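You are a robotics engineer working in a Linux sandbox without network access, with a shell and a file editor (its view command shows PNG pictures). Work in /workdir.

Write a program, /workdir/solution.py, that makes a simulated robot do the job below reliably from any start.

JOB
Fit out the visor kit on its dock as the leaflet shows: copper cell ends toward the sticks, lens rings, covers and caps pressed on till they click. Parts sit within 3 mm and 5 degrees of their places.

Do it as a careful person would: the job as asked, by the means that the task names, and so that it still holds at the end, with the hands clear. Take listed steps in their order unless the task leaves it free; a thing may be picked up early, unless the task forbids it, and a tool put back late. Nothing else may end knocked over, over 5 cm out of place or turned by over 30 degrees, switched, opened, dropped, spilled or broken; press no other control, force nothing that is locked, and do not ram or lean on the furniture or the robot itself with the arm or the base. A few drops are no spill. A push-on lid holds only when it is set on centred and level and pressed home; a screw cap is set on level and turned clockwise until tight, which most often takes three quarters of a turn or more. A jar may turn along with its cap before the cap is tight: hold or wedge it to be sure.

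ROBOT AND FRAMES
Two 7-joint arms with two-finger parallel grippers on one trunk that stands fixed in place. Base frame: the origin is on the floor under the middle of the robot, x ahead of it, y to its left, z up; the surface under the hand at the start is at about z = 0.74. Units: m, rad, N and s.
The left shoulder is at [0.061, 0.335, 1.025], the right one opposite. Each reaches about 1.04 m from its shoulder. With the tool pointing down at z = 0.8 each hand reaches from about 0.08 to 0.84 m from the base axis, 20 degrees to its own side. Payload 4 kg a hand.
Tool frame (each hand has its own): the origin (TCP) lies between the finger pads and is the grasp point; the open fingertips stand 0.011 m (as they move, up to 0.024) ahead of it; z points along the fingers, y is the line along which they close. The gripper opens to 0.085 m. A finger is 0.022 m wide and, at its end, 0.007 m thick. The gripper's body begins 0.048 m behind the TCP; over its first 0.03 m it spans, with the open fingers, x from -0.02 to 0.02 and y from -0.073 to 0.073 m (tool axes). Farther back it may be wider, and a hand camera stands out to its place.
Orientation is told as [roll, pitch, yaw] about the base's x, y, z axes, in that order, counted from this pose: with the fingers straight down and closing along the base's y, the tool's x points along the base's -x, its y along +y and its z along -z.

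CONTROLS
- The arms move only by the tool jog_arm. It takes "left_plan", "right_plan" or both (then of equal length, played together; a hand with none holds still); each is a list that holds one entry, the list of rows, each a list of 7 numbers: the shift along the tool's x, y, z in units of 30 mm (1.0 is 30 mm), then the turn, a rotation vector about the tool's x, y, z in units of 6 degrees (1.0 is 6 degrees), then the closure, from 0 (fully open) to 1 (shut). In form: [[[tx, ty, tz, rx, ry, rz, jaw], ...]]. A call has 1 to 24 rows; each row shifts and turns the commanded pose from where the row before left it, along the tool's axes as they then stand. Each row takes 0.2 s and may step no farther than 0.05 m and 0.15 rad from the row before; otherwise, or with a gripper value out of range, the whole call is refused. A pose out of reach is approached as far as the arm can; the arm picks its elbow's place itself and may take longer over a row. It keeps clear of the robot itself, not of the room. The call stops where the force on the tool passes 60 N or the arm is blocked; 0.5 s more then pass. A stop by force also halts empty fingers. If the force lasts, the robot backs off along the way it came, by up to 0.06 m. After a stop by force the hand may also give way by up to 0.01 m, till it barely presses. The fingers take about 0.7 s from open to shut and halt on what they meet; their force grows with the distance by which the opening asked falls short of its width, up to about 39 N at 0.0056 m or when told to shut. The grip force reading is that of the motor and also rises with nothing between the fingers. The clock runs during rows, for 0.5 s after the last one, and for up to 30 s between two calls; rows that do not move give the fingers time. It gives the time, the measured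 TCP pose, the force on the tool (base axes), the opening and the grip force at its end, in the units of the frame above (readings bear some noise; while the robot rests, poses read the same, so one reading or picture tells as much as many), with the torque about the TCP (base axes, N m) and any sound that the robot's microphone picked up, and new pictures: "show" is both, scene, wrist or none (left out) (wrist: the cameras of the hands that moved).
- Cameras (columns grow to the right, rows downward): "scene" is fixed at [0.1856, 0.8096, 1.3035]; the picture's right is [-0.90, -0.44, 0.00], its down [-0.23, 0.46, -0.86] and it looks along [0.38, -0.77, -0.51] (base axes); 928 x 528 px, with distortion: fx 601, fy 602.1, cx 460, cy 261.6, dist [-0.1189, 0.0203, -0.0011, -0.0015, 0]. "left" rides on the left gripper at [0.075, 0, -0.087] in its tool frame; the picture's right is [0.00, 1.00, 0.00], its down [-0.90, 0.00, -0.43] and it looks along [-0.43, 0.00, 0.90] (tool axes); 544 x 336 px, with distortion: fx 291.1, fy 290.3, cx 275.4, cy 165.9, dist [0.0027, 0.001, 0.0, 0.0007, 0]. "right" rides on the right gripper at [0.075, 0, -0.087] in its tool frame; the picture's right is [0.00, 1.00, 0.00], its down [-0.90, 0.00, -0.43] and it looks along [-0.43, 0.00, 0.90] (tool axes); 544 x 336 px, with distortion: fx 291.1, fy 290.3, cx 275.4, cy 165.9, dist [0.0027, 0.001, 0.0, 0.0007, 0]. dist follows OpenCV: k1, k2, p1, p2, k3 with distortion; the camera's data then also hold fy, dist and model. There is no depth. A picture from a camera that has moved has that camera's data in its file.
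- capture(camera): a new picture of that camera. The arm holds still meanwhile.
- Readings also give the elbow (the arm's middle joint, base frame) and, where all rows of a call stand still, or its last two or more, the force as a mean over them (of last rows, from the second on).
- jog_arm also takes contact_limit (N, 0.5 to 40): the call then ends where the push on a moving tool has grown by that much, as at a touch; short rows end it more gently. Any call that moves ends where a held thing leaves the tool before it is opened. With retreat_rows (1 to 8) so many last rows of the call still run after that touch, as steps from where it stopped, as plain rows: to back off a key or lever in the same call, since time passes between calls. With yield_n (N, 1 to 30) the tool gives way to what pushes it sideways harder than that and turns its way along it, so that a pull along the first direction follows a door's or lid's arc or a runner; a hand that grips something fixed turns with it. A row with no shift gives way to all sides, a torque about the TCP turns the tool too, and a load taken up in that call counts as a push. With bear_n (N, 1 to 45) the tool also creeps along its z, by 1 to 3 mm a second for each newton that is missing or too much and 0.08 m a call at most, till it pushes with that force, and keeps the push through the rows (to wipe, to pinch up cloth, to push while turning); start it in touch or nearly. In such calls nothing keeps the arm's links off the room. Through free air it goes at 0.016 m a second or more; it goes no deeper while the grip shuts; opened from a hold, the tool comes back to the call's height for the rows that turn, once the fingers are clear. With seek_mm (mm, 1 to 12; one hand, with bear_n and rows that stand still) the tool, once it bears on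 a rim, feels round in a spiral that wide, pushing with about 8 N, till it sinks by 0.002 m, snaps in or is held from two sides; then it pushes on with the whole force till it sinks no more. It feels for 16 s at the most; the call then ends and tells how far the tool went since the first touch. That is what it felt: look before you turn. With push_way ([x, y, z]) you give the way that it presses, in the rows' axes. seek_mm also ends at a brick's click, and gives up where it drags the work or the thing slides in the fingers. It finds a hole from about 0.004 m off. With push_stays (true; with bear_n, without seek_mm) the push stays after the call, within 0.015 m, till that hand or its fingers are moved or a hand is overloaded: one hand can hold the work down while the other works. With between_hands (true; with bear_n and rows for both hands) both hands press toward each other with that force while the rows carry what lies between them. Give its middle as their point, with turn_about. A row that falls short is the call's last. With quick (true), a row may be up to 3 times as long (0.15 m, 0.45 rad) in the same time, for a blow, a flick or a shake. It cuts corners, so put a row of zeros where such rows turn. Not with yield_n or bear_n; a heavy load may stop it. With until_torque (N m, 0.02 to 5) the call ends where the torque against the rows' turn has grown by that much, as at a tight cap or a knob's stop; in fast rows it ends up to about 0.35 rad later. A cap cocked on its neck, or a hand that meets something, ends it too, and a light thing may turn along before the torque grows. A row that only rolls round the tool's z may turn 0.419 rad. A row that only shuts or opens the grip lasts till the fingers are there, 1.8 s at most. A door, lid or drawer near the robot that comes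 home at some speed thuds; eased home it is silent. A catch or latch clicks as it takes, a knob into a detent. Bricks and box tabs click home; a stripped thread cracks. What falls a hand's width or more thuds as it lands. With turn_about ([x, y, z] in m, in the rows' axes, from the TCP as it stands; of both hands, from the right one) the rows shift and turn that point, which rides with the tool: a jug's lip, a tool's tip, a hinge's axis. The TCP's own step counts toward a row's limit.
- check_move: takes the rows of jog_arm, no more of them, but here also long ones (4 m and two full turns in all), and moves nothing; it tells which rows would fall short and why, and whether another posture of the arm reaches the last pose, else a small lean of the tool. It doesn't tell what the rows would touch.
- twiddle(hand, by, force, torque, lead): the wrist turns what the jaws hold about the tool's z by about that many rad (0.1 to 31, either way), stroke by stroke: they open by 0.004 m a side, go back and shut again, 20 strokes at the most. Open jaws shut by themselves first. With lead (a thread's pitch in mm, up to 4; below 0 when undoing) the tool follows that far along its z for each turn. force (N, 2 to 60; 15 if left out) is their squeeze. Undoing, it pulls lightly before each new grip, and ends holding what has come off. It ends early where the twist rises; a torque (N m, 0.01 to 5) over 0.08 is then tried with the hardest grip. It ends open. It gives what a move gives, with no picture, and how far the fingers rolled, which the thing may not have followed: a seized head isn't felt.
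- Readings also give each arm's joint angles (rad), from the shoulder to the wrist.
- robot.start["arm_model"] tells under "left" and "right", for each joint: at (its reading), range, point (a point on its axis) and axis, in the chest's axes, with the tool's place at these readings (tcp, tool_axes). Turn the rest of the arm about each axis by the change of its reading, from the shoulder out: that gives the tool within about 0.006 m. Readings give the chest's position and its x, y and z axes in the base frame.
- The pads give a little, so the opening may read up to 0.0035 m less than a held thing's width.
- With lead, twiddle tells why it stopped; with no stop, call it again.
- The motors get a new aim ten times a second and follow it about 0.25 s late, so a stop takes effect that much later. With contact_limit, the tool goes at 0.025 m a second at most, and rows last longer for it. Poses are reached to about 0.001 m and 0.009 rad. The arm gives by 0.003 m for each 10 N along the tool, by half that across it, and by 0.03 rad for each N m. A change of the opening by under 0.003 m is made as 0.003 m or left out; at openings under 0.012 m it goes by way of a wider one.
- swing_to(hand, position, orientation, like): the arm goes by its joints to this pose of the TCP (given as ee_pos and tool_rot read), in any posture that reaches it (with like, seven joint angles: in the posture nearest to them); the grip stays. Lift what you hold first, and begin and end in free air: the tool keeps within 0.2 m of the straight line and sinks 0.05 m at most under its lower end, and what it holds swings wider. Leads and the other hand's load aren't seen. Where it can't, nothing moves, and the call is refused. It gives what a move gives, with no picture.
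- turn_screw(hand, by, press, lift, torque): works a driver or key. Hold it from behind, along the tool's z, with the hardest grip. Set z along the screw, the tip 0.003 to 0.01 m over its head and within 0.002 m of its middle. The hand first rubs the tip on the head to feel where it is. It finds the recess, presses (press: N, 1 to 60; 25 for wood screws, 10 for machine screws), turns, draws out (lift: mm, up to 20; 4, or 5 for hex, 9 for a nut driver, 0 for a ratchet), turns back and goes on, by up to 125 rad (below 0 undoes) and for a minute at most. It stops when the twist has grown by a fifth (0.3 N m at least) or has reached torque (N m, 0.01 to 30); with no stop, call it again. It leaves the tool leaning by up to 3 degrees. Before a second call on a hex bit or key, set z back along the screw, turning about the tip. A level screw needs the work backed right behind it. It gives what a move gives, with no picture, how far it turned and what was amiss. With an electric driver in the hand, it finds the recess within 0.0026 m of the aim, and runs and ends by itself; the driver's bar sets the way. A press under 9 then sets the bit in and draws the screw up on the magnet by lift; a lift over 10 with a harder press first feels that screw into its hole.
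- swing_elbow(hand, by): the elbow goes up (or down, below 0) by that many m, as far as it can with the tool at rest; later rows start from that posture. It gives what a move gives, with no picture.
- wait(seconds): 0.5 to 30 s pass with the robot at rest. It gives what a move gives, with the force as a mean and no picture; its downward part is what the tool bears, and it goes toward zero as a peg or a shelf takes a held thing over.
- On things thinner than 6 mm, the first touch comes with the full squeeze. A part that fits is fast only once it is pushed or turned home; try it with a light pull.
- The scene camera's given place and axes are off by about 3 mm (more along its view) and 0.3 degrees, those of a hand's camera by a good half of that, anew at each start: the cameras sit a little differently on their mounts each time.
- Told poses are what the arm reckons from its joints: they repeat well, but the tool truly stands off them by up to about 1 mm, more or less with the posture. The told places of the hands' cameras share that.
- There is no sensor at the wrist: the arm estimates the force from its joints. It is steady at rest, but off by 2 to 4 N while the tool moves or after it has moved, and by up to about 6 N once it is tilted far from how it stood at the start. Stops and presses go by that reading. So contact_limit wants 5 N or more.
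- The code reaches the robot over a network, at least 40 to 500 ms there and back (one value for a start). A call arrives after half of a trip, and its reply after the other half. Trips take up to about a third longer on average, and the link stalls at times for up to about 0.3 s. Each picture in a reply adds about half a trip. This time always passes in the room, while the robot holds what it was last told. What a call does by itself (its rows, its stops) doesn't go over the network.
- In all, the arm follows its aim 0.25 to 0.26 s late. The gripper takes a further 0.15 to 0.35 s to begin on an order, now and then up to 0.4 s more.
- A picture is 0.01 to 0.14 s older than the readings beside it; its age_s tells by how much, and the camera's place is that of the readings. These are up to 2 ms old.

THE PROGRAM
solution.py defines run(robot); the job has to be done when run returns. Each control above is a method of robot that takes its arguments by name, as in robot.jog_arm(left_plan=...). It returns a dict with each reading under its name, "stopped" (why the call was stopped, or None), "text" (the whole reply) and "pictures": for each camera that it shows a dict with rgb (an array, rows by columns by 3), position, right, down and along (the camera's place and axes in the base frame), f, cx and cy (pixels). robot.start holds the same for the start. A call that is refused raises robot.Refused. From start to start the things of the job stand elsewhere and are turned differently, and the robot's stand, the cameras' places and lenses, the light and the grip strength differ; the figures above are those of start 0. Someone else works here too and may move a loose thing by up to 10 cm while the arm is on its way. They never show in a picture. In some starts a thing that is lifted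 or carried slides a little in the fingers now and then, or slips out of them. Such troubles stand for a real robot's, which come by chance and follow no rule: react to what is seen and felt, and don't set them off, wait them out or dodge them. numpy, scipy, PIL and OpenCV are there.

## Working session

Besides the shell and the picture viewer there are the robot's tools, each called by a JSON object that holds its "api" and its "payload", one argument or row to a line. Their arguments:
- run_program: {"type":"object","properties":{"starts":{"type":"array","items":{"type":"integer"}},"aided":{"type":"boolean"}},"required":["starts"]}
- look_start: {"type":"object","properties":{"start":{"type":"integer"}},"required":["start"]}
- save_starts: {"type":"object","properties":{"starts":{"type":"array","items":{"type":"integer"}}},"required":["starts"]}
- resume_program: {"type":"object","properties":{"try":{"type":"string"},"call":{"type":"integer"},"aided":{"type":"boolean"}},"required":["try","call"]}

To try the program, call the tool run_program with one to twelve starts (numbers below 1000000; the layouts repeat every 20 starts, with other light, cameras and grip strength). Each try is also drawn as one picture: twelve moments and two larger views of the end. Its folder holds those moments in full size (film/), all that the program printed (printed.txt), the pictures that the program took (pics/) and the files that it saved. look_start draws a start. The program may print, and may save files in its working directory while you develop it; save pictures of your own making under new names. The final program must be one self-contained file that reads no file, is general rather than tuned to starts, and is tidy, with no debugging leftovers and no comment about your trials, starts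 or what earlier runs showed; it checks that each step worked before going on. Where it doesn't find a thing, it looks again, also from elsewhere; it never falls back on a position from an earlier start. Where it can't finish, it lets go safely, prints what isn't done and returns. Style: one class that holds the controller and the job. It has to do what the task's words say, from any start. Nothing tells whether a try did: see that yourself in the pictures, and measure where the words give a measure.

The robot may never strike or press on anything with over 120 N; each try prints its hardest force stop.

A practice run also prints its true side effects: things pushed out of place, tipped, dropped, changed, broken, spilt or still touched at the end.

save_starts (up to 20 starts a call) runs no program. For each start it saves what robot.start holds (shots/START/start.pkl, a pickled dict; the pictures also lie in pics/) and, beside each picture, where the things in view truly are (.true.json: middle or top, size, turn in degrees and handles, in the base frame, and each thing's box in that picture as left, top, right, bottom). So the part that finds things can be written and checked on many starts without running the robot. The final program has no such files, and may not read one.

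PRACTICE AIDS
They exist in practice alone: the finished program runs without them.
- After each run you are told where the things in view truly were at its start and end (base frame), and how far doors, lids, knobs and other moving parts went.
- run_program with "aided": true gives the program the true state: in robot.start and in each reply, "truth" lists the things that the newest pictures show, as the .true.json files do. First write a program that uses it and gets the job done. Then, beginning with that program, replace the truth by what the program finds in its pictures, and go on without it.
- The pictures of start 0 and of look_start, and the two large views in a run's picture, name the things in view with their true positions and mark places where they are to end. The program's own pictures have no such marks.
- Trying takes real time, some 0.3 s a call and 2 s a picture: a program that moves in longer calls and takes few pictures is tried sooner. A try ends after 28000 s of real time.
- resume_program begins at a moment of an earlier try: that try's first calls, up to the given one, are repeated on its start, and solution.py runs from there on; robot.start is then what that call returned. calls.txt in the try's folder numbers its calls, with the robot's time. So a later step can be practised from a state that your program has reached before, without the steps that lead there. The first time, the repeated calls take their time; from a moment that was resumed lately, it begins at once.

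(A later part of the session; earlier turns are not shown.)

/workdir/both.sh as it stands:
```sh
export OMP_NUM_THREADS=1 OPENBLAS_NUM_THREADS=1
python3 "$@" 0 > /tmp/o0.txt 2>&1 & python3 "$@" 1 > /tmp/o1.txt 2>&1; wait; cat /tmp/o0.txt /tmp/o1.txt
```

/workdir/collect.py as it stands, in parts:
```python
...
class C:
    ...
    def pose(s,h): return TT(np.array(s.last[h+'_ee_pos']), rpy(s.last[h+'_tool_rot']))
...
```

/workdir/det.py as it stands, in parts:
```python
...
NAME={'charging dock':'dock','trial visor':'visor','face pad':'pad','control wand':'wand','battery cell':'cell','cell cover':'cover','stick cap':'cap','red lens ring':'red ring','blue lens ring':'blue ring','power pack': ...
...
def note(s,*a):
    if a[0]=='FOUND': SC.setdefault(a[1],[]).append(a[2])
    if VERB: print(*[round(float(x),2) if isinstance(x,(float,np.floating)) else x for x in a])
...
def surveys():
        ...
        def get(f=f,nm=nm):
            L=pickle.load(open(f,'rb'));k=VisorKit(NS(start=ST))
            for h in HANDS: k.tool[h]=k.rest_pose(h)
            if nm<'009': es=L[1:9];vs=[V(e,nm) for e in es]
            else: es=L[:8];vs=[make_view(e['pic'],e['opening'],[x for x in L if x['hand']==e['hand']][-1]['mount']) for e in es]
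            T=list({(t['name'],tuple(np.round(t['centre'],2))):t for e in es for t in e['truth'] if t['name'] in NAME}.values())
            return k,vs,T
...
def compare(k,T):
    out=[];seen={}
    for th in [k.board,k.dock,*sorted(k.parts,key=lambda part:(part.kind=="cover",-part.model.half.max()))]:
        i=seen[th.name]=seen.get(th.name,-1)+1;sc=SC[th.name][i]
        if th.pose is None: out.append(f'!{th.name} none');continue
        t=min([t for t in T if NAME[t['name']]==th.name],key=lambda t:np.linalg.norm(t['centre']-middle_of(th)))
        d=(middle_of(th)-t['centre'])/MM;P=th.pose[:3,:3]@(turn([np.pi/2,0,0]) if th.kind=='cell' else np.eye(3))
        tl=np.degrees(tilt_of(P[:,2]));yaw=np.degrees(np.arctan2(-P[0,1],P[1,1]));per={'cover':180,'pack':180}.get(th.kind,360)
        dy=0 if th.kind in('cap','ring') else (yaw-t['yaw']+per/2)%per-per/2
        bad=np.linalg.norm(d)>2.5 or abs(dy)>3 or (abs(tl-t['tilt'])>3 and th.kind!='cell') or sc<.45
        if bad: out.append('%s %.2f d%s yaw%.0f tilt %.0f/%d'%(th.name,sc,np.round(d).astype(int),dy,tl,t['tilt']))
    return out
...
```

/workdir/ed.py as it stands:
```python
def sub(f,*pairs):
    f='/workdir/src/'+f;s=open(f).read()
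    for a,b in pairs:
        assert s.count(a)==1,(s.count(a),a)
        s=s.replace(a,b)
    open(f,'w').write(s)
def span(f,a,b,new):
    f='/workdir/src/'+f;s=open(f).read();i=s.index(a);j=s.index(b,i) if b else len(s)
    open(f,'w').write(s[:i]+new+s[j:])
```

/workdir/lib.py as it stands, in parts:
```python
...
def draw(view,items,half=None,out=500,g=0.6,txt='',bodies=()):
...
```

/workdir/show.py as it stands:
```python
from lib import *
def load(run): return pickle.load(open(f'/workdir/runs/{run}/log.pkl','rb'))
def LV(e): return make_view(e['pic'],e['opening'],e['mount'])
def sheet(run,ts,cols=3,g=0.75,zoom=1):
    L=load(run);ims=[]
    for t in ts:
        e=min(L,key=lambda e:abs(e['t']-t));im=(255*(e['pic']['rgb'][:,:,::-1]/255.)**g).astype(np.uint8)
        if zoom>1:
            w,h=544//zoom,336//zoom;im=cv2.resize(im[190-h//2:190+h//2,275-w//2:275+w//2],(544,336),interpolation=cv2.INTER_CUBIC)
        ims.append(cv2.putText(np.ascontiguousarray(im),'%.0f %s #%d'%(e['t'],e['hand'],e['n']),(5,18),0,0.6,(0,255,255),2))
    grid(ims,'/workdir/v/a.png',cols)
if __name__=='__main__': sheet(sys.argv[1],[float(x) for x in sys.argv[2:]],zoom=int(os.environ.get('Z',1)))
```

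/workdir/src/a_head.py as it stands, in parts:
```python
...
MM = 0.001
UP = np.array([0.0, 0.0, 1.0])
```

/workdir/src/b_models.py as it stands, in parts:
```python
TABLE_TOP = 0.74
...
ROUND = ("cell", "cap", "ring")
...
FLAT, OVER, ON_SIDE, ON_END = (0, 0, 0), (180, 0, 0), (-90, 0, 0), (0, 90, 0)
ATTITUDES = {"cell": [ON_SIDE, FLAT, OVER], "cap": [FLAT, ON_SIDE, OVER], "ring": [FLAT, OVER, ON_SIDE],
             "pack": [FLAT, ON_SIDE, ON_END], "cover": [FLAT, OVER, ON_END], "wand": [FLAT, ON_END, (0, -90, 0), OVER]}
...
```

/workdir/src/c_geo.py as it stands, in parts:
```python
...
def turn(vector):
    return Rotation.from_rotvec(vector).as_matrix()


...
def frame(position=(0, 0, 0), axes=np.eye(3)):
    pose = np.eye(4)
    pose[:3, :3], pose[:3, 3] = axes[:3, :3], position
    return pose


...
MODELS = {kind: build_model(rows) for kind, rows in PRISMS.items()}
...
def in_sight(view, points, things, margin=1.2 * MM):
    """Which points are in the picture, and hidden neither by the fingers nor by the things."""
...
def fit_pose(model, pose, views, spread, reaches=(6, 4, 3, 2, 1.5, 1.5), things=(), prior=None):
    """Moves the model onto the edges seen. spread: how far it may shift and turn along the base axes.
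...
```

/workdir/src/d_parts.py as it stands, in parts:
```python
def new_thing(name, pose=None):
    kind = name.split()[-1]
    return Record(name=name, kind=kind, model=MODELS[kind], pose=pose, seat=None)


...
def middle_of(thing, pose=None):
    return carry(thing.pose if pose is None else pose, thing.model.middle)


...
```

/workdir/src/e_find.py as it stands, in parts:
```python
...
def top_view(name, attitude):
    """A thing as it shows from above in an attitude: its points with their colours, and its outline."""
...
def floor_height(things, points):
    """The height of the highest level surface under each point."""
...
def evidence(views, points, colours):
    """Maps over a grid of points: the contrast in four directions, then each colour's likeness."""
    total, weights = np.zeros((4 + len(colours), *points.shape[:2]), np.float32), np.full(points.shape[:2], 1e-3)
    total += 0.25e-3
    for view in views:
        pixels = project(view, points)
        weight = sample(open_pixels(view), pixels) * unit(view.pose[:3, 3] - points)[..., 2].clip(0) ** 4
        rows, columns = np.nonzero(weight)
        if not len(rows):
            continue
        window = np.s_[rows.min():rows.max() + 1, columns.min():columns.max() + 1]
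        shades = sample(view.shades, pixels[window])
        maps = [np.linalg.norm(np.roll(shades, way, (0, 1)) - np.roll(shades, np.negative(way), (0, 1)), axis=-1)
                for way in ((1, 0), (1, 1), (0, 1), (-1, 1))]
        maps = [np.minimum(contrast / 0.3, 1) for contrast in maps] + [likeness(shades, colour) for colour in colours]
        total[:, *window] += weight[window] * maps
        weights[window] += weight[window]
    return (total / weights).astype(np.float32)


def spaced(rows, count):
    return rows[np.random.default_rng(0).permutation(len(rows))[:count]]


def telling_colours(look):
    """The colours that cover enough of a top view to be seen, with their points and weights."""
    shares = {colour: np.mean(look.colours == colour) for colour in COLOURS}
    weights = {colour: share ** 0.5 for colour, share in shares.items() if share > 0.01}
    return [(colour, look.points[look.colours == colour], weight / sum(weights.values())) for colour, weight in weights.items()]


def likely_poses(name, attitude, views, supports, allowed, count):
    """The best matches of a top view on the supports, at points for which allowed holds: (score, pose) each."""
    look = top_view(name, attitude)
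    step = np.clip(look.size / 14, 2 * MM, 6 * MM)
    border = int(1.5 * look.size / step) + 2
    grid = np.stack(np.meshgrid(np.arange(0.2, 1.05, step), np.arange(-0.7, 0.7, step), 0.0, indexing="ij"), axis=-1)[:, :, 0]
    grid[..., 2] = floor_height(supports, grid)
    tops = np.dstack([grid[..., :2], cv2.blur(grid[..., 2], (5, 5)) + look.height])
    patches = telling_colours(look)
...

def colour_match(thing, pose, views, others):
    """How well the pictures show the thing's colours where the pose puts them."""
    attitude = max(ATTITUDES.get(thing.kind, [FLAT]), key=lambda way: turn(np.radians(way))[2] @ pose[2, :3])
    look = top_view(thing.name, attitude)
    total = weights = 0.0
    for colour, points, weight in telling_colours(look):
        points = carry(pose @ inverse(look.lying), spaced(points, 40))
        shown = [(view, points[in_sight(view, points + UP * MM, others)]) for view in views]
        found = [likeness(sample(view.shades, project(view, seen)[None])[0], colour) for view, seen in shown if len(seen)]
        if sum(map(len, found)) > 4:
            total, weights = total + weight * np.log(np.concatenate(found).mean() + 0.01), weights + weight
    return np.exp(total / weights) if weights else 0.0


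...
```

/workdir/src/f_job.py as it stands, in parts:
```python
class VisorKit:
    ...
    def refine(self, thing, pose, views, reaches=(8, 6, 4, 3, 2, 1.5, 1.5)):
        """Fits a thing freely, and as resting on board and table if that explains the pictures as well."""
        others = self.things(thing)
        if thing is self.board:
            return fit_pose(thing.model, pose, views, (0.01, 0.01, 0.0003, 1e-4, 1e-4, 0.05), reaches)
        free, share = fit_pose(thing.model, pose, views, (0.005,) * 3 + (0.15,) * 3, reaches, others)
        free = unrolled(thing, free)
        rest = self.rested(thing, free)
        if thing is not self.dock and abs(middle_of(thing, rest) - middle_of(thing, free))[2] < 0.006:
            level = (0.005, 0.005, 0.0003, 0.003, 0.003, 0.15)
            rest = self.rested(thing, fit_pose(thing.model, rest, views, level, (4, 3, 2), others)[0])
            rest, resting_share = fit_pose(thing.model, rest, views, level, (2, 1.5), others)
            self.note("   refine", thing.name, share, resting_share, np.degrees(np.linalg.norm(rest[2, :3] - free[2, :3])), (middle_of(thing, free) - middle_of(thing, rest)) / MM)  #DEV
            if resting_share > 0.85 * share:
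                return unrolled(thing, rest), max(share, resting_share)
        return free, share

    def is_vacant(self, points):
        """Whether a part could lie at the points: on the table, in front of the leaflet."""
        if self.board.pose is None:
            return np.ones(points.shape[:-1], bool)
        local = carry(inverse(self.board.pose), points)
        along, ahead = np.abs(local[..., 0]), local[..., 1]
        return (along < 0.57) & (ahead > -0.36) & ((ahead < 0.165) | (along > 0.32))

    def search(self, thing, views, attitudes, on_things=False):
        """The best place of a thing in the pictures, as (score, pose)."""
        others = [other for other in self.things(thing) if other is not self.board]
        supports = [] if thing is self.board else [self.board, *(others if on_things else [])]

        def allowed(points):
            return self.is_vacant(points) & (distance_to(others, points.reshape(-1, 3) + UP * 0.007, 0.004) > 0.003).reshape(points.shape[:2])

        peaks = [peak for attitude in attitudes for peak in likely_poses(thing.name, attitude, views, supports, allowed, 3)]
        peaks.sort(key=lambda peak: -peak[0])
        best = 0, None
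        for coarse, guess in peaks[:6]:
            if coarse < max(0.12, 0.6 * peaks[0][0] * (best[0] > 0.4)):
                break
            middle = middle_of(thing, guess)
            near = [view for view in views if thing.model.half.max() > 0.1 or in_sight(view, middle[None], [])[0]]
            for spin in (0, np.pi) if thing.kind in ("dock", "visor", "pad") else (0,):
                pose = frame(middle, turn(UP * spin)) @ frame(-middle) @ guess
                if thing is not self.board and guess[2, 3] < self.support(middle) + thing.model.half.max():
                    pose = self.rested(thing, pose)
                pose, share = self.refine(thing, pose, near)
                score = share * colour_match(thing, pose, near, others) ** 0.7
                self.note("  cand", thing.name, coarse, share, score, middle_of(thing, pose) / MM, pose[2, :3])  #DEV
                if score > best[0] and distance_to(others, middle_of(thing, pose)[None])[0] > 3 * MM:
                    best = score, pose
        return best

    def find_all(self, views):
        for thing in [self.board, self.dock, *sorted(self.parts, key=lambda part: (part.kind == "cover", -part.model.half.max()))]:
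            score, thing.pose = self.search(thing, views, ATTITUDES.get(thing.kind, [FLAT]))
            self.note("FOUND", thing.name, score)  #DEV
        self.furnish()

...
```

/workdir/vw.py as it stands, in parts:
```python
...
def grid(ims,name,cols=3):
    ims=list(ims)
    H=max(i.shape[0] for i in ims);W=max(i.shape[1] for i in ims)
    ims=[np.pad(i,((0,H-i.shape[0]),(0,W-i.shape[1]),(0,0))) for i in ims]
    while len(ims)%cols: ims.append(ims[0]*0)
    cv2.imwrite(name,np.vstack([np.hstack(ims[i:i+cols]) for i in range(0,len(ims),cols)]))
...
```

```bash
cd /workdir && cat > t.py <<'E'
from det import *
import det
det.VERB=1
G=dict(surveys());ims=[]
for nm in('008_start15','007_start16','012_start17'):
    k,vs,T=G[nm]();sc,p=k.search(k.board,vs,[FLAT])
    t=[t for t in T if t['name']=='visor kit board'][0];print(t)
    g=np.stack(np.meshgrid(np.arange(.2,1.05,.003),np.arange(-.7,.7,.003),.749,indexing='ij'),-1)[:,:,0]
    m=evidence(vs,g,['wood','dark']);a=np.dstack([m[5],m[:4].max(0),m[4]]);ims.append((a[::-1,::-1]*255).astype(np.uint8))
    tp=frame((*t['centre'][:2],.74),turn(UP*np.radians(t['yaw'])))
    if nm!='012_start17': ims+= [draw(vs[i],[(k.board.model,tp)],half=280,out=466) for i in (2,6)]
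grid(ims,'v/a.png',3)
E
python3 t.py
```

```text
  cand board 0.51 0.19 0.15 [684.37  -4.85 750.56] [ 0. -0.  1.]
  cand board 0.37 0.18 0.15 [ 706.23 -298.86  750.55] [0. 0. 1.]
  cand board 0.32 0.19 0.14 [511.21 192.05 750.51] [0. 0. 1.]
{'name': 'visor kit board', 'centre': [0.64, -0.028, 0.75], 'size': [0.74, 0.3, 0.021], 'yaw': -90.0, 'tilt': 0, 'foot_top_z': [0.74, 0.761]}
  cand board 0.37 0.18 0.12 [ 588.83 -109.8   750.53] [-0. -0.  1.]
  cand board 0.29 0.16 0.11 [534.38 176.38 750.48] [0. 0. 1.]
  cand board 0.28 0.24 0.16 [ 732.42 -340.03  750.48] [-0. -0.  1.]
{'name': 'visor kit board', 'centre': [0.64, -0.078, 0.75], 'size': [0.74, 0.3, 0.021], 'yaw': -90.0, 'tilt': 0, 'foot_top_z': [0.74, 0.761]}
  cand board 0.52 0.39 0.26 [639.05 104.73 750.44] [-0. -0.  1.]
  cand board 0.36 0.21 0.13 [ 633.93 -180.98  750.5 ] [-0. -0.  1.]
  cand board 0.26 0.19 0.11 [497.81 324.08 750.44] [-0. -0.  1.]
{'name': 'visor kit board', 'centre': [0.637, 0.092, 0.75], 'size': [0.74, 0.3, 0.021], 'yaw': -91.0, 'tilt': 0, 'foot_top_z': [0.74, 0.761]}
```

View /workdir/v/a.png

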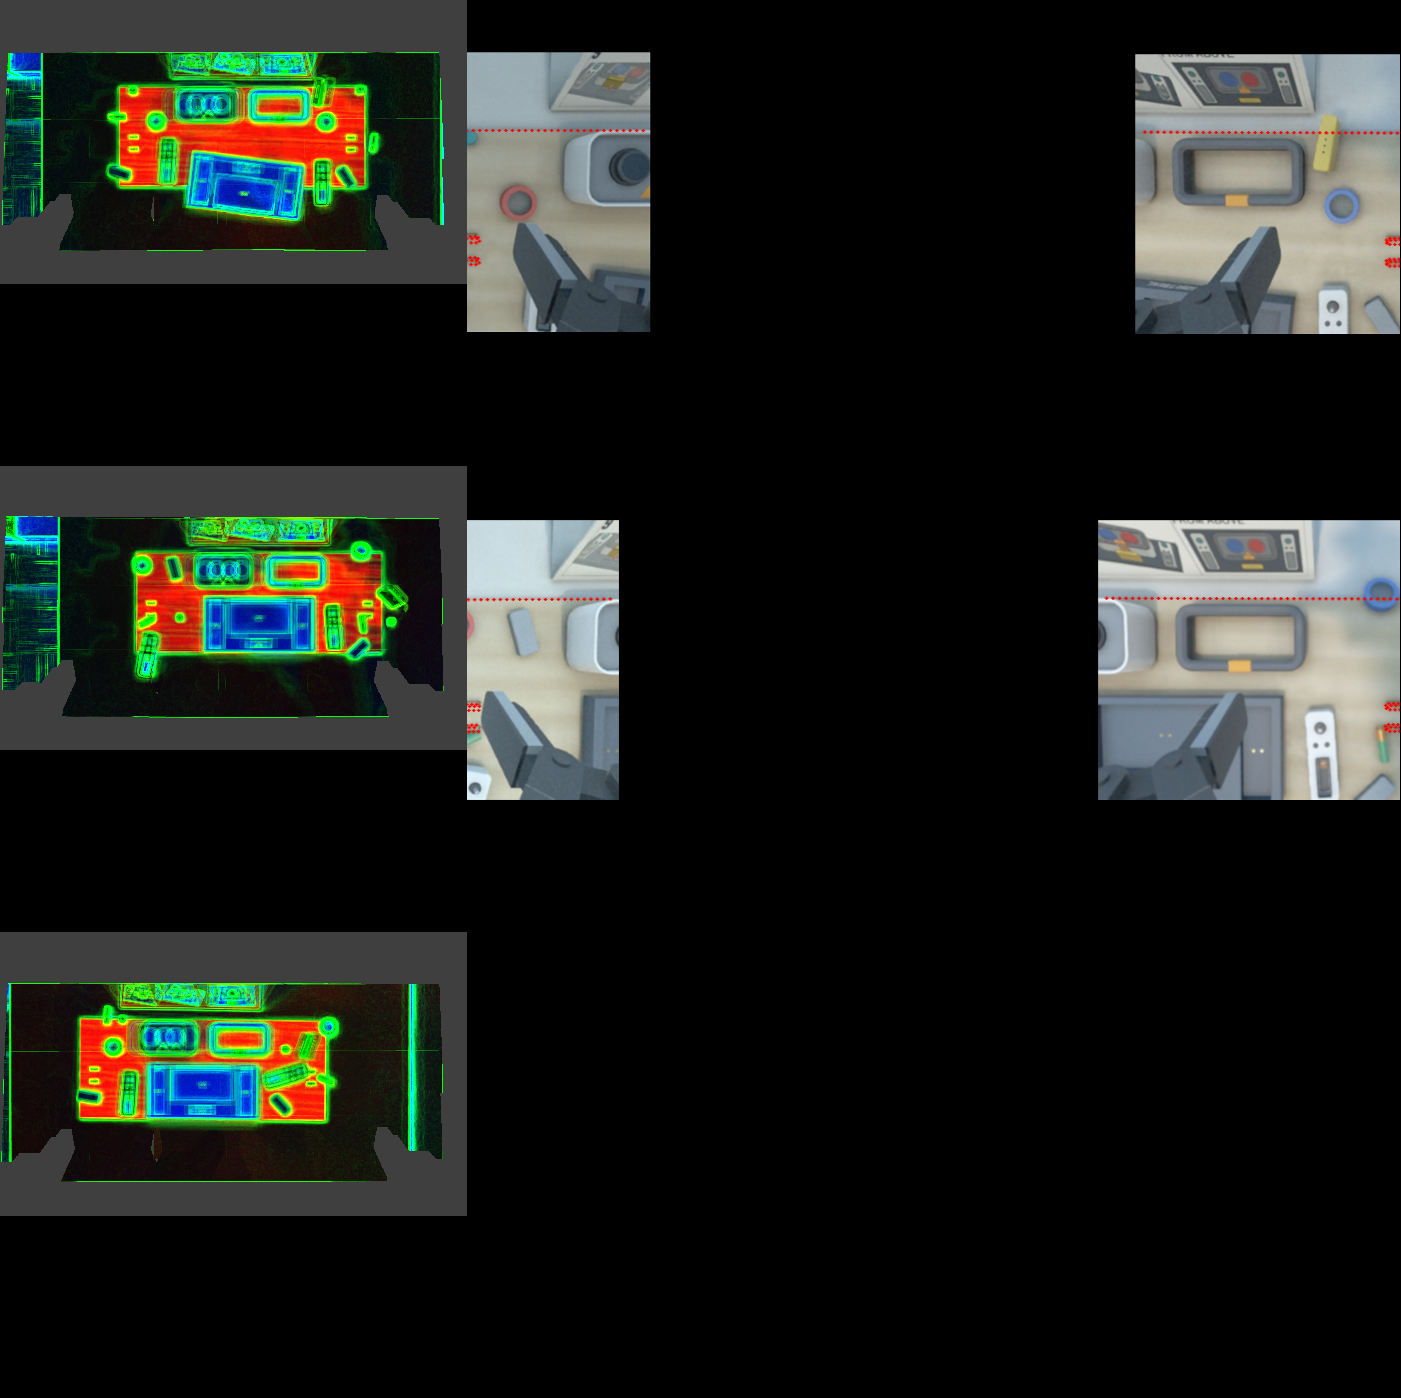

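```bash
cd /workdir && python3 - <<'E'
from ed import *
span('e_find.py','def likely_poses','def colour_match','''def table_grid(step):
    return np.stack(np.meshgrid(np.arange(0.2, 1.05, step), np.arange(-0.72, 0.72, step), TABLE_TOP, indexing="ij"), axis=-1)[:, :, 0]


def likely_board(views):
    """The pose in which the board's outline takes in the most wood."""
    grid, size = table_grid(4 * MM), 2 * MODELS["board"].half[:2] / (4 * MM)
    wood = evidence(views, grid + UP * 9 * MM, ["wood"])[4]
    best = 0, None
    for angle in np.arange(-15, 15, 0.7):
        kernel = np.zeros((221, 221), np.float32)
        cv2.fillConvexPoly(kernel, np.rint(cv2.boxPoints(((110, 110), tuple(size), -angle)) * 16).astype(int), 1, shift=4)
        cover = cv2.filter2D(wood, -1, kernel / kernel.sum(), borderType=cv2.BORDER_CONSTANT)
        if cover.max() > best[0]:
            best = cover.max(), frame(grid.reshape(-1, 3)[cover.argmax()], turn(UP * np.radians(angle - 90)))
    return best


def likely_poses(name, attitude, views, supports, allowed, count):
    """The best matches of a top view on the supports, at points for which allowed holds: (score, pose) each."""
    look = top_view(name, attitude)
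    step = np.clip(look.size / 14, 2 * MM, 5 * MM)
    border = int(1.5 * look.size / step) + 2
    grid = table_grid(step)
    grid[..., 2] = floor_height(supports, grid)
    tops = np.dstack([grid[..., :2], cv2.blur(grid[..., 2], (5, 5)) + look.height])
    patches = telling_colours(look)
    maps = np.pad(evidence(views, tops, [colour for colour, _, _ in patches]), ((0, 0), (border,) * 2, (border,) * 2))
    promising = cv2.blur(maps[4:].max(axis=0), (border, border))[border:-border, border:-border] > 0.02
    rows, columns = np.nonzero(promising & allowed(grid))
    if not len(rows):
        return []
    top, left = rows.min(), columns.min()
    grid = grid[top:rows.max() + 1, left:columns.max() + 1]

    def mean_at(layers, places):
        cells = np.rint(places / step).astype(int) + border + (top, left)
        return sum(maps[k, i:i + grid.shape[0], j:j + grid.shape[1]] for k, (i, j) in zip(layers, cells)) / len(cells)

    is_disc = new_thing(name).kind in ROUND and attitude != ON_SIDE
    samples = 30 + int(look.size / step)
    outward, rim = spaced(look.outward, samples), spaced(look.rim, samples)
    best, yaws = np.zeros(grid.shape[:2]), np.zeros(grid.shape[:2])
    for yaw in [0] if is_disc else np.arange(0, 2 * np.pi, min(1.3 * step / look.size, 0.3)):
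        spin = turn(UP * yaw)[:2, :2].T
        ways = np.rint((np.arctan2(outward[:, 1], outward[:, 0]) + yaw) / (np.pi / 4)).astype(int) % 4
        colour = sum(weight * mean_at([4 + k] * samples, spaced(points, samples // 2)[:, :2] @ spin)
                     for k, (_, points, weight) in enumerate(patches))
        score = colour * (0.2 + 0.8 * mean_at(ways, rim @ spin))
        yaws[score > best] = yaw
        best = np.maximum(best, score)
    best *= allowed(grid)
    peaks = []
    for _ in range(count):
        cell = np.unravel_index(best.argmax(), best.shape)
        peaks.append((best[cell], frame(grid[cell], turn(UP * yaws[cell])) @ look.lying))
        best[np.linalg.norm(grid - grid[cell], axis=-1) < 0.7 * look.size] = 0
    return peaks


''')
sub('e_find.py',('    total += 0.25e-3\n',''))
sub('f_job.py',('''        if thing is self.board:
            return fit_pose(thing.model, pose, views, (0.01, 0.01, 0.0003, 1e-4, 1e-4, 0.05), reaches)
''',''),('''        if self.board.pose is None:
            return np.ones(points.shape[:-1], bool)
''',''),('[] if thing is self.board else [self.board, *(others if on_things else [])]','[self.board, *(others if on_things else [])]'),
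('thing is not self.board and guess','guess'),
('''        for thing in [self.board, self.dock, *sorted''','''        share, pose = likely_board(views)
        self.board.pose, edges = fit_pose(self.board.model, pose, views, (0.005, 0.005, 0.0002, 1e-4, 1e-4, 0.02))
        self.note("FOUND", "board", share, edges, (self.board.pose - pose)[:3, 3] / MM)  #DEV
        for thing in [self.dock, *sorted'''))
s=open('det.py').read().replace("or sc<.45","or sc<.45 and th is not k.board").replace("per={'cover':180,'pack':180}","per={'cover':180,'pack':180,'cell':180 if t['tilt']>90 else 360}")
open('det.py','w').write(s)
E
time bash both.sh det.py
```

```text
007_start16 21 pack 0.54 d[ 4 12  5] yaw-4 tilt 94/13; cell 0.60 d[ 0  3 13] yaw-50 tilt 98/0
008_start0 22 cover 0.76 d[-6 -1 -3] yaw1 tilt 19/20
008_start10 22 red ring 0.86 d[3 0 0] yaw0 tilt 0/0; cap 0.87 d[ 3 -1  0] yaw0 tilt 0/0; cap 0.65 d[ 0  0 -1] yaw0 tilt 4/90
008_start15 21 wand 0.74 d[ 0  1 -7] yaw-0 tilt 176/0
008_start19 21 dock 0.46 d[7 1 1] yaw-1 tilt 3/2; red ring 0.79 d[ 1 -1 -1] yaw0 tilt 16/19
008_start3 20 board 0.43 d[-3 -1  0] yaw-0 tilt 0/0; visor 0.58 d[ 2 -1 -1] yaw-0 tilt 0/0; wand 0.66 d[-1  0 -5] yaw-180 tilt 178/0; red ring 0.72 d[ 3  0 -1] yaw0 tilt 18/22; cap 0.69 d[ 2 -1 -2] yaw0 tilt 178/0; cover 0.54 d[307 247  -8] yaw-83 tilt 83/18
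008_start6 21 dock 0.44 d[9 0 1] yaw-0 tilt 1/1; cover 0.75 d[0 2 1] yaw-1 tilt 38/15; cover 0.64 d[-2  3 -2] yaw-8 tilt 36/15
012_start12 21 cell 0.49 d[ 3  2 -5] yaw-1 tilt 0/0
012_start14 21 dock 0.80 d[3 0 0] yaw0 tilt 3/3; cell 0.70 d[3 0 0] yaw-0 tilt 0/0; cover 0.65 d[-160  280   -1] yaw-13 tilt 90/0
012_start17 21 cell 0.67 d[ 2 -1 -1] yaw-1 tilt 17/17
012_start7 20 
007_start5 21 wand 0.43 d[ 2 -1  0] yaw0 tilt 0/0; pack 0.69 d[0 0 0] yaw-89 tilt 90/90; cell 0.47 d[ 0 -2  0] yaw-5 tilt 0/0; cover 0.56 d[0 1 0] yaw3 tilt 0/0
008_start1 21 board 0.45 d[-5  0  1] yaw-1 tilt 0/0; pack 0.69 d[-9  5 11] yaw0 tilt 89/0; cover 0.60 d[0 0 0] yaw1 tilt 165/15
008_start12 23 cell 0.53 d[ 3  2 -5] yaw0 tilt 0/0
008_start18 21 blue ring 0.69 d[ 1  0 -3] yaw0 tilt 1/0; red ring 0.92 d[ 3  4 -8] yaw0 tilt 15/0; cover 0.61 d[ 3  7 -4] yaw2 tilt 172/16; cover 0.56 d[-3 -1 -1] yaw5 tilt 18/23
008_start2 21 
008_start4 20 visor 0.57 d[2 2 0] yaw-0 tilt 0/0; pack 0.73 d[0 9 4] yaw-0 tilt 92/0; cap 0.87 d[1 3 0] yaw0 tilt 0/0
008_start8 20 pack 0.96 d[-1  0  0] yaw56 tilt 90/90
012_start13 21 wand 0.51 d[-5 -1 -2] yaw0 tilt 8/8; pack 0.74 d[ 0 11  3] yaw-0 tilt 87/0
012_start15 21 wand 0.74 d[ 0  1 -6] yaw0 tilt 174/0
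012_start2 21 board 0.60 d[0 3 0] yaw0 tilt 0/0; cap 0.81 d[-1  0  2] yaw0 tilt 4/0; cover 0.69 d[-144  224   -3] yaw-90 tilt 102/0
012_start9 19 cover 0.69 d[-150  232   -1] yaw49 tilt 90/0
real	3m52.681s
user	7m38.614s
sys	0m2.068s
```

```bash
cd /workdir && cat > dv.py <<'E'
from det import *
import det
G=dict(surveys());ims=[]
for arg in sys.argv[1:]:
    nm,name=arg.split(':');nm=[n for n in G if n.endswith(nm.replace('_','_start'))][0];name=name.replace('_',' ')
    k,vs,T=G[nm]();k.board.pose=fit_pose(k.board.model,likely_board(vs)[1],vs,(0.005,0.005,0.0002,1e-4,1e-4,0.02))[0]
    print('==',nm,name,[(t['centre'],t['tilt']) for t in T if NAME[t['name']]==name])
    for th in [k.dock,*sorted(k.parts,key=lambda part:(part.kind=="cover",-part.model.half.max()))]:
        det.VERB=th.name==name
        if th.name==name or th.model.half.max()>.06 or name=='cover':
            sc,th.pose=k.search(th,vs,ATTITUDES.get(th.kind,[FLAT]))
        if th.name==name:
            print('->',sc)
            for v in sorted([v for v in vs if in_sight(v,middle_of(th)[None],[])[0]],key=lambda v:np.linalg.norm(v.pose[:3,3]-middle_of(th)))[:2]: ims.append(draw(v,[(th.model,th.pose)],out=300,txt=nm[4:]+' %.2f'%sc))
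grid(ims,'v/a.png',6)
E
OMP_NUM_THREADS=1 python3 dv.py 8_4:pack 8_15:wand 8_6:cover 2_9:cover | cut -c1-130
```

```text
== 008_start4 pack [([0.718, -0.333, 0.773], 0)]
   refine pack 0.53 0.44 14.24 [-0.14 -1.93 -3.21]
  cand pack 0.83 0.53 0.48 [ 718.8  -336.11  780.77] [-0.97  0.01  0.25]
   refine pack 0.98 0.98 1.04 [ 0.01  0.39 -0.07]
  cand pack 0.79 0.98 0.57 [ 718.68 -334.61  773.34] [-0.  0.  1.]
  cand pack 0.76 0.79 0.73 [ 718.26 -323.98  776.58] [-1.   -0.01 -0.04]
   refine pack 0.58 0.56 2.51 [ 0.02  1.03 -0.99]
  cand pack 0.51 0.58 0.46 [ 718.31 -307.23  784.  ] [-1.  0.  0.]
   refine pack 0.43 0.42 4.52 [-0.25  0.09 -0.25]
  cand pack 0.5 0.43 0.3 [ 712.86 -339.65  759.09] [-0. -1.  0.]
   refine pack 0.51 0.59 4.56 [-0.15 -0.42  0.21]
  cand pack 0.5 0.59 0.3 [ 716.41 -311.28  773.33] [0. 0. 1.]
-> 0.7344167919180149
== 008_start15 wand [([0.565, 0.194, 0.764], 0), ([0.503, -0.267, 0.764], 0)]
   refine wand 0.83 0.83 0.48 [-0.02  0.01 -0.2 ]
  cand wand 0.73 0.83 0.67 [565.87 195.03 763.51] [ 0. -0.  1.]
   refine wand 0.89 0.9 0.61 [-0.02 -0.02 -0.23]
  cand wand 0.72 0.9 0.72 [ 503.09 -266.51  763.89] [-0. -0.  1.]
  cand wand 0.62 0.38 0.33 [ 464.31 -340.02  746.  ] [ 0.07  0.23 -0.97]
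   refine wand 0.98 0.65 6.8 [-0.12  0.37 -2.8 ]
  cand wand 0.59 0.98 0.74 [ 503.09 -266.18  757.45] [ 0.08  0.   -1.  ]
   refine wand 0.35 0.34 3.8 [-0.78 -0.19  1.78]
  cand wand 0.58 0.35 0.27 [ 457.52 -253.28  752.94] [-0.    0.05 -1.  ]
   refine wand 0.33 0.33 1.14 [0.11 1.31 1.15]
  cand wand 0.55 0.33 0.21 [ 708.3  -592.96  759.61] [-1.  0.  0.]
-> 0.743964594771563
   refine wand 0.83 0.83 0.48 [-0.02  0.01 -0.2 ]
  cand wand 0.73 0.83 0.67 [565.87 195.03 763.51] [ 0. -0.  1.]
   refine wand 0.34 0.35 2.16 [-0.04  0.42  0.49]
  cand wand 0.62 0.35 0.31 [ 465.47 -342.34  752.95] [ 0.    0.05 -1.  ]
   refine wand 0.26 0.29 1.52 [-0.15  0.22  0.99]
  cand wand 0.58 0.29 0.23 [ 457.52 -253.11  752.95] [-0.    0.05 -1.  ]
   refine wand 0.35 0.35 0.72 [ 0.07 -1.74  2.83]
  cand wand 0.56 0.35 0.33 [617.47 544.68 752.95] [-0.    0.05 -1.  ]
   refine wand 0.33 0.33 1.14 [0.11 1.31 1.15]
  cand wand 0.55 0.33 0.21 [ 708.3  -592.96  759.61] [-1.  0.  0.]
   refine wand 0.32 0.33 0.68 [2.31 1.38 1.51]
  cand wand 0.54 0.33 0.19 [ 544.76 -593.42  759.61] [-1.  0.  0.]
-> 0.6711125921620934
== 008_start6 cover [([0.512, 0.398, 0.754], 15), ([0.519, -0.352, 0.754], 16)]
   refine cover 0.59 0.57 8.59 [0.01 1.17 0.3 ]
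  cand cover 0.81 0.59 0.57 [ 519.09 -351.93  753.92] [0.16 0.21 0.96]
   refine cover 0.77 0.54 27.55 [0.32 0.88 2.38]
  cand cover 0.79 0.77 0.75 [511.57 399.82 755.25] [-0.58  0.19  0.79]
   refine cover 0.49 0.48 8.78 [-1.14 -1.07  0.31]
  cand cover 0.76 0.49 0.48 [ 519.45 -351.08  753.94] [-0.16  0.22 -0.96]
   refine cover 0.62 0.56 14.56 [-1.1   1.91  0.55]
  cand cover 0.73 0.62 0.59 [513.03 397.61 751.89] [-0.21 -0.14 -0.97]
  cand cover 0.65 0.5 0.45 [500.7  386.16 748.58] [-0.19  0.11  0.97]
   refine cover 0.37 0.46 6.63 [ 0.49  1.58 -5.6 ]
  cand cover 0.58 0.46 0.38 [498.17 383.23 755.08] [ 0.02  0.   -1.  ]
-> 0.7454449155185592
   refine cover 0.59 0.57 8.59 [0.01 1.17 0.3 ]
  cand cover 0.81 0.59 0.57 [ 519.09 -351.93  753.92] [0.16 0.21 0.96]
   refine cover 0.68 0.44 20.91 [-0.22  0.43  0.55]
  cand cover 0.79 0.68 0.64 [509.99 401.48 751.89] [-0.59  0.04  0.81]
   refine cover 0.49 0.48 8.78 [-1.14 -1.07  0.31]
  cand cover 0.76 0.49 0.48 [ 519.45 -351.08  753.94] [-0.16  0.22 -0.96]
   refine cover 0.61 0.48 21.62 [-0.8   1.11  2.12]
  cand cover 0.73 0.61 0.56 [511.3  400.52 753.67] [-0.59 -0.05 -0.81]
   refine cover 0.57 0.55 9.07 [-0.65 -0.05 -1.03]
  cand cover 0.65 0.57 0.42 [502.14 386.32 750.8 ] [-0.35  0.01  0.94]
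   refine cover 0.46 0.49 8.1 [-0.76 -0.02 -1.08]
  cand cover 0.58 0.49 0.32 [498.3  385.04 749.97] [-0.35 -0.01 -0.94]
-> 0.6449601038044878
== 012_start9 cover [([0.594, 0.35, 0.753], 14), ([0.5, -0.35, 0.755], 0)]
   refine cover 0.77 0.78 2.82 [0.07 0.89 0.94]
  cand cover 0.86 0.78 0.74 [ 498.35 -349.92  754.66] [-0. -0.  1.]
   refine cover 0.58 0.57 2.44 [-0.14 -0.78 -1.04]
  cand cover 0.81 0.58 0.56 [ 498.26 -349.27  754.53] [-0.  0. -1.]
   refine cover 0.67 0.64 1.21 [ 0.06  0.61 -0.63]
  cand cover 0.71 0.67 0.63 [593.19 350.5  752.6 ] [ 0.14 -0.18  0.97]
   refine cover 0.7 0.71 5.01 [ 2.43  1.16 -0.11]
  cand cover 0.68 0.71 0.67 [ 367.97 -119.39  753.63] [-1. -0.  0.]
   refine cover 0.75 0.69 4.63 [-0.91  0.58 -1.2 ]
  cand cover 0.65 0.75 0.69 [ 349.79 -118.18  753.62] [-1.  0. -0.]
   refine cover 0.5 0.52 0.35 [ 0.05 -0.15  0.52]
  cand cover 0.65 0.52 0.49 [594.11 350.71 752.68] [-0.14 -0.18 -0.97]
-> 0.7436639461682938
   refine cover 0.67 0.64 1.21 [ 0.06  0.61 -0.63]
  cand cover 0.71 0.67 0.63 [593.19 350.5  752.6 ] [ 0.14 -0.18  0.97]
   refine cover 0.7 0.71 5.01 [ 2.43  1.16 -0.11]
  cand cover 0.68 0.71 0.67 [ 367.97 -119.39  753.63] [-1. -0.  0.]
   refine cover 0.6 0.53 6.94 [-0.13 -0.03 -0.56]
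  cand cover 0.66 0.6 0.56 [ 488.96 -338.41  754.67] [-0. -0.  1.]
   refine cover 0.75 0.69 4.63 [-0.91  0.58 -1.2 ]
  cand cover 0.65 0.75 0.69 [ 349.79 -118.18  753.62] [-1.  0. -0.]
   refine cover 0.5 0.52 0.35 [ 0.05 -0.15  0.52]
  cand cover 0.65 0.52 0.49 [594.11 350.71 752.68] [-0.14 -0.18 -0.97]
   refine cover 0.6 0.51 0.5 [-2.45  1.9  -1.87]
  cand cover 0.65 0.6 0.53 [ 494.17 -344.08  754.58] [-0.  0. -1.]
-> 0.6934986547803836
```

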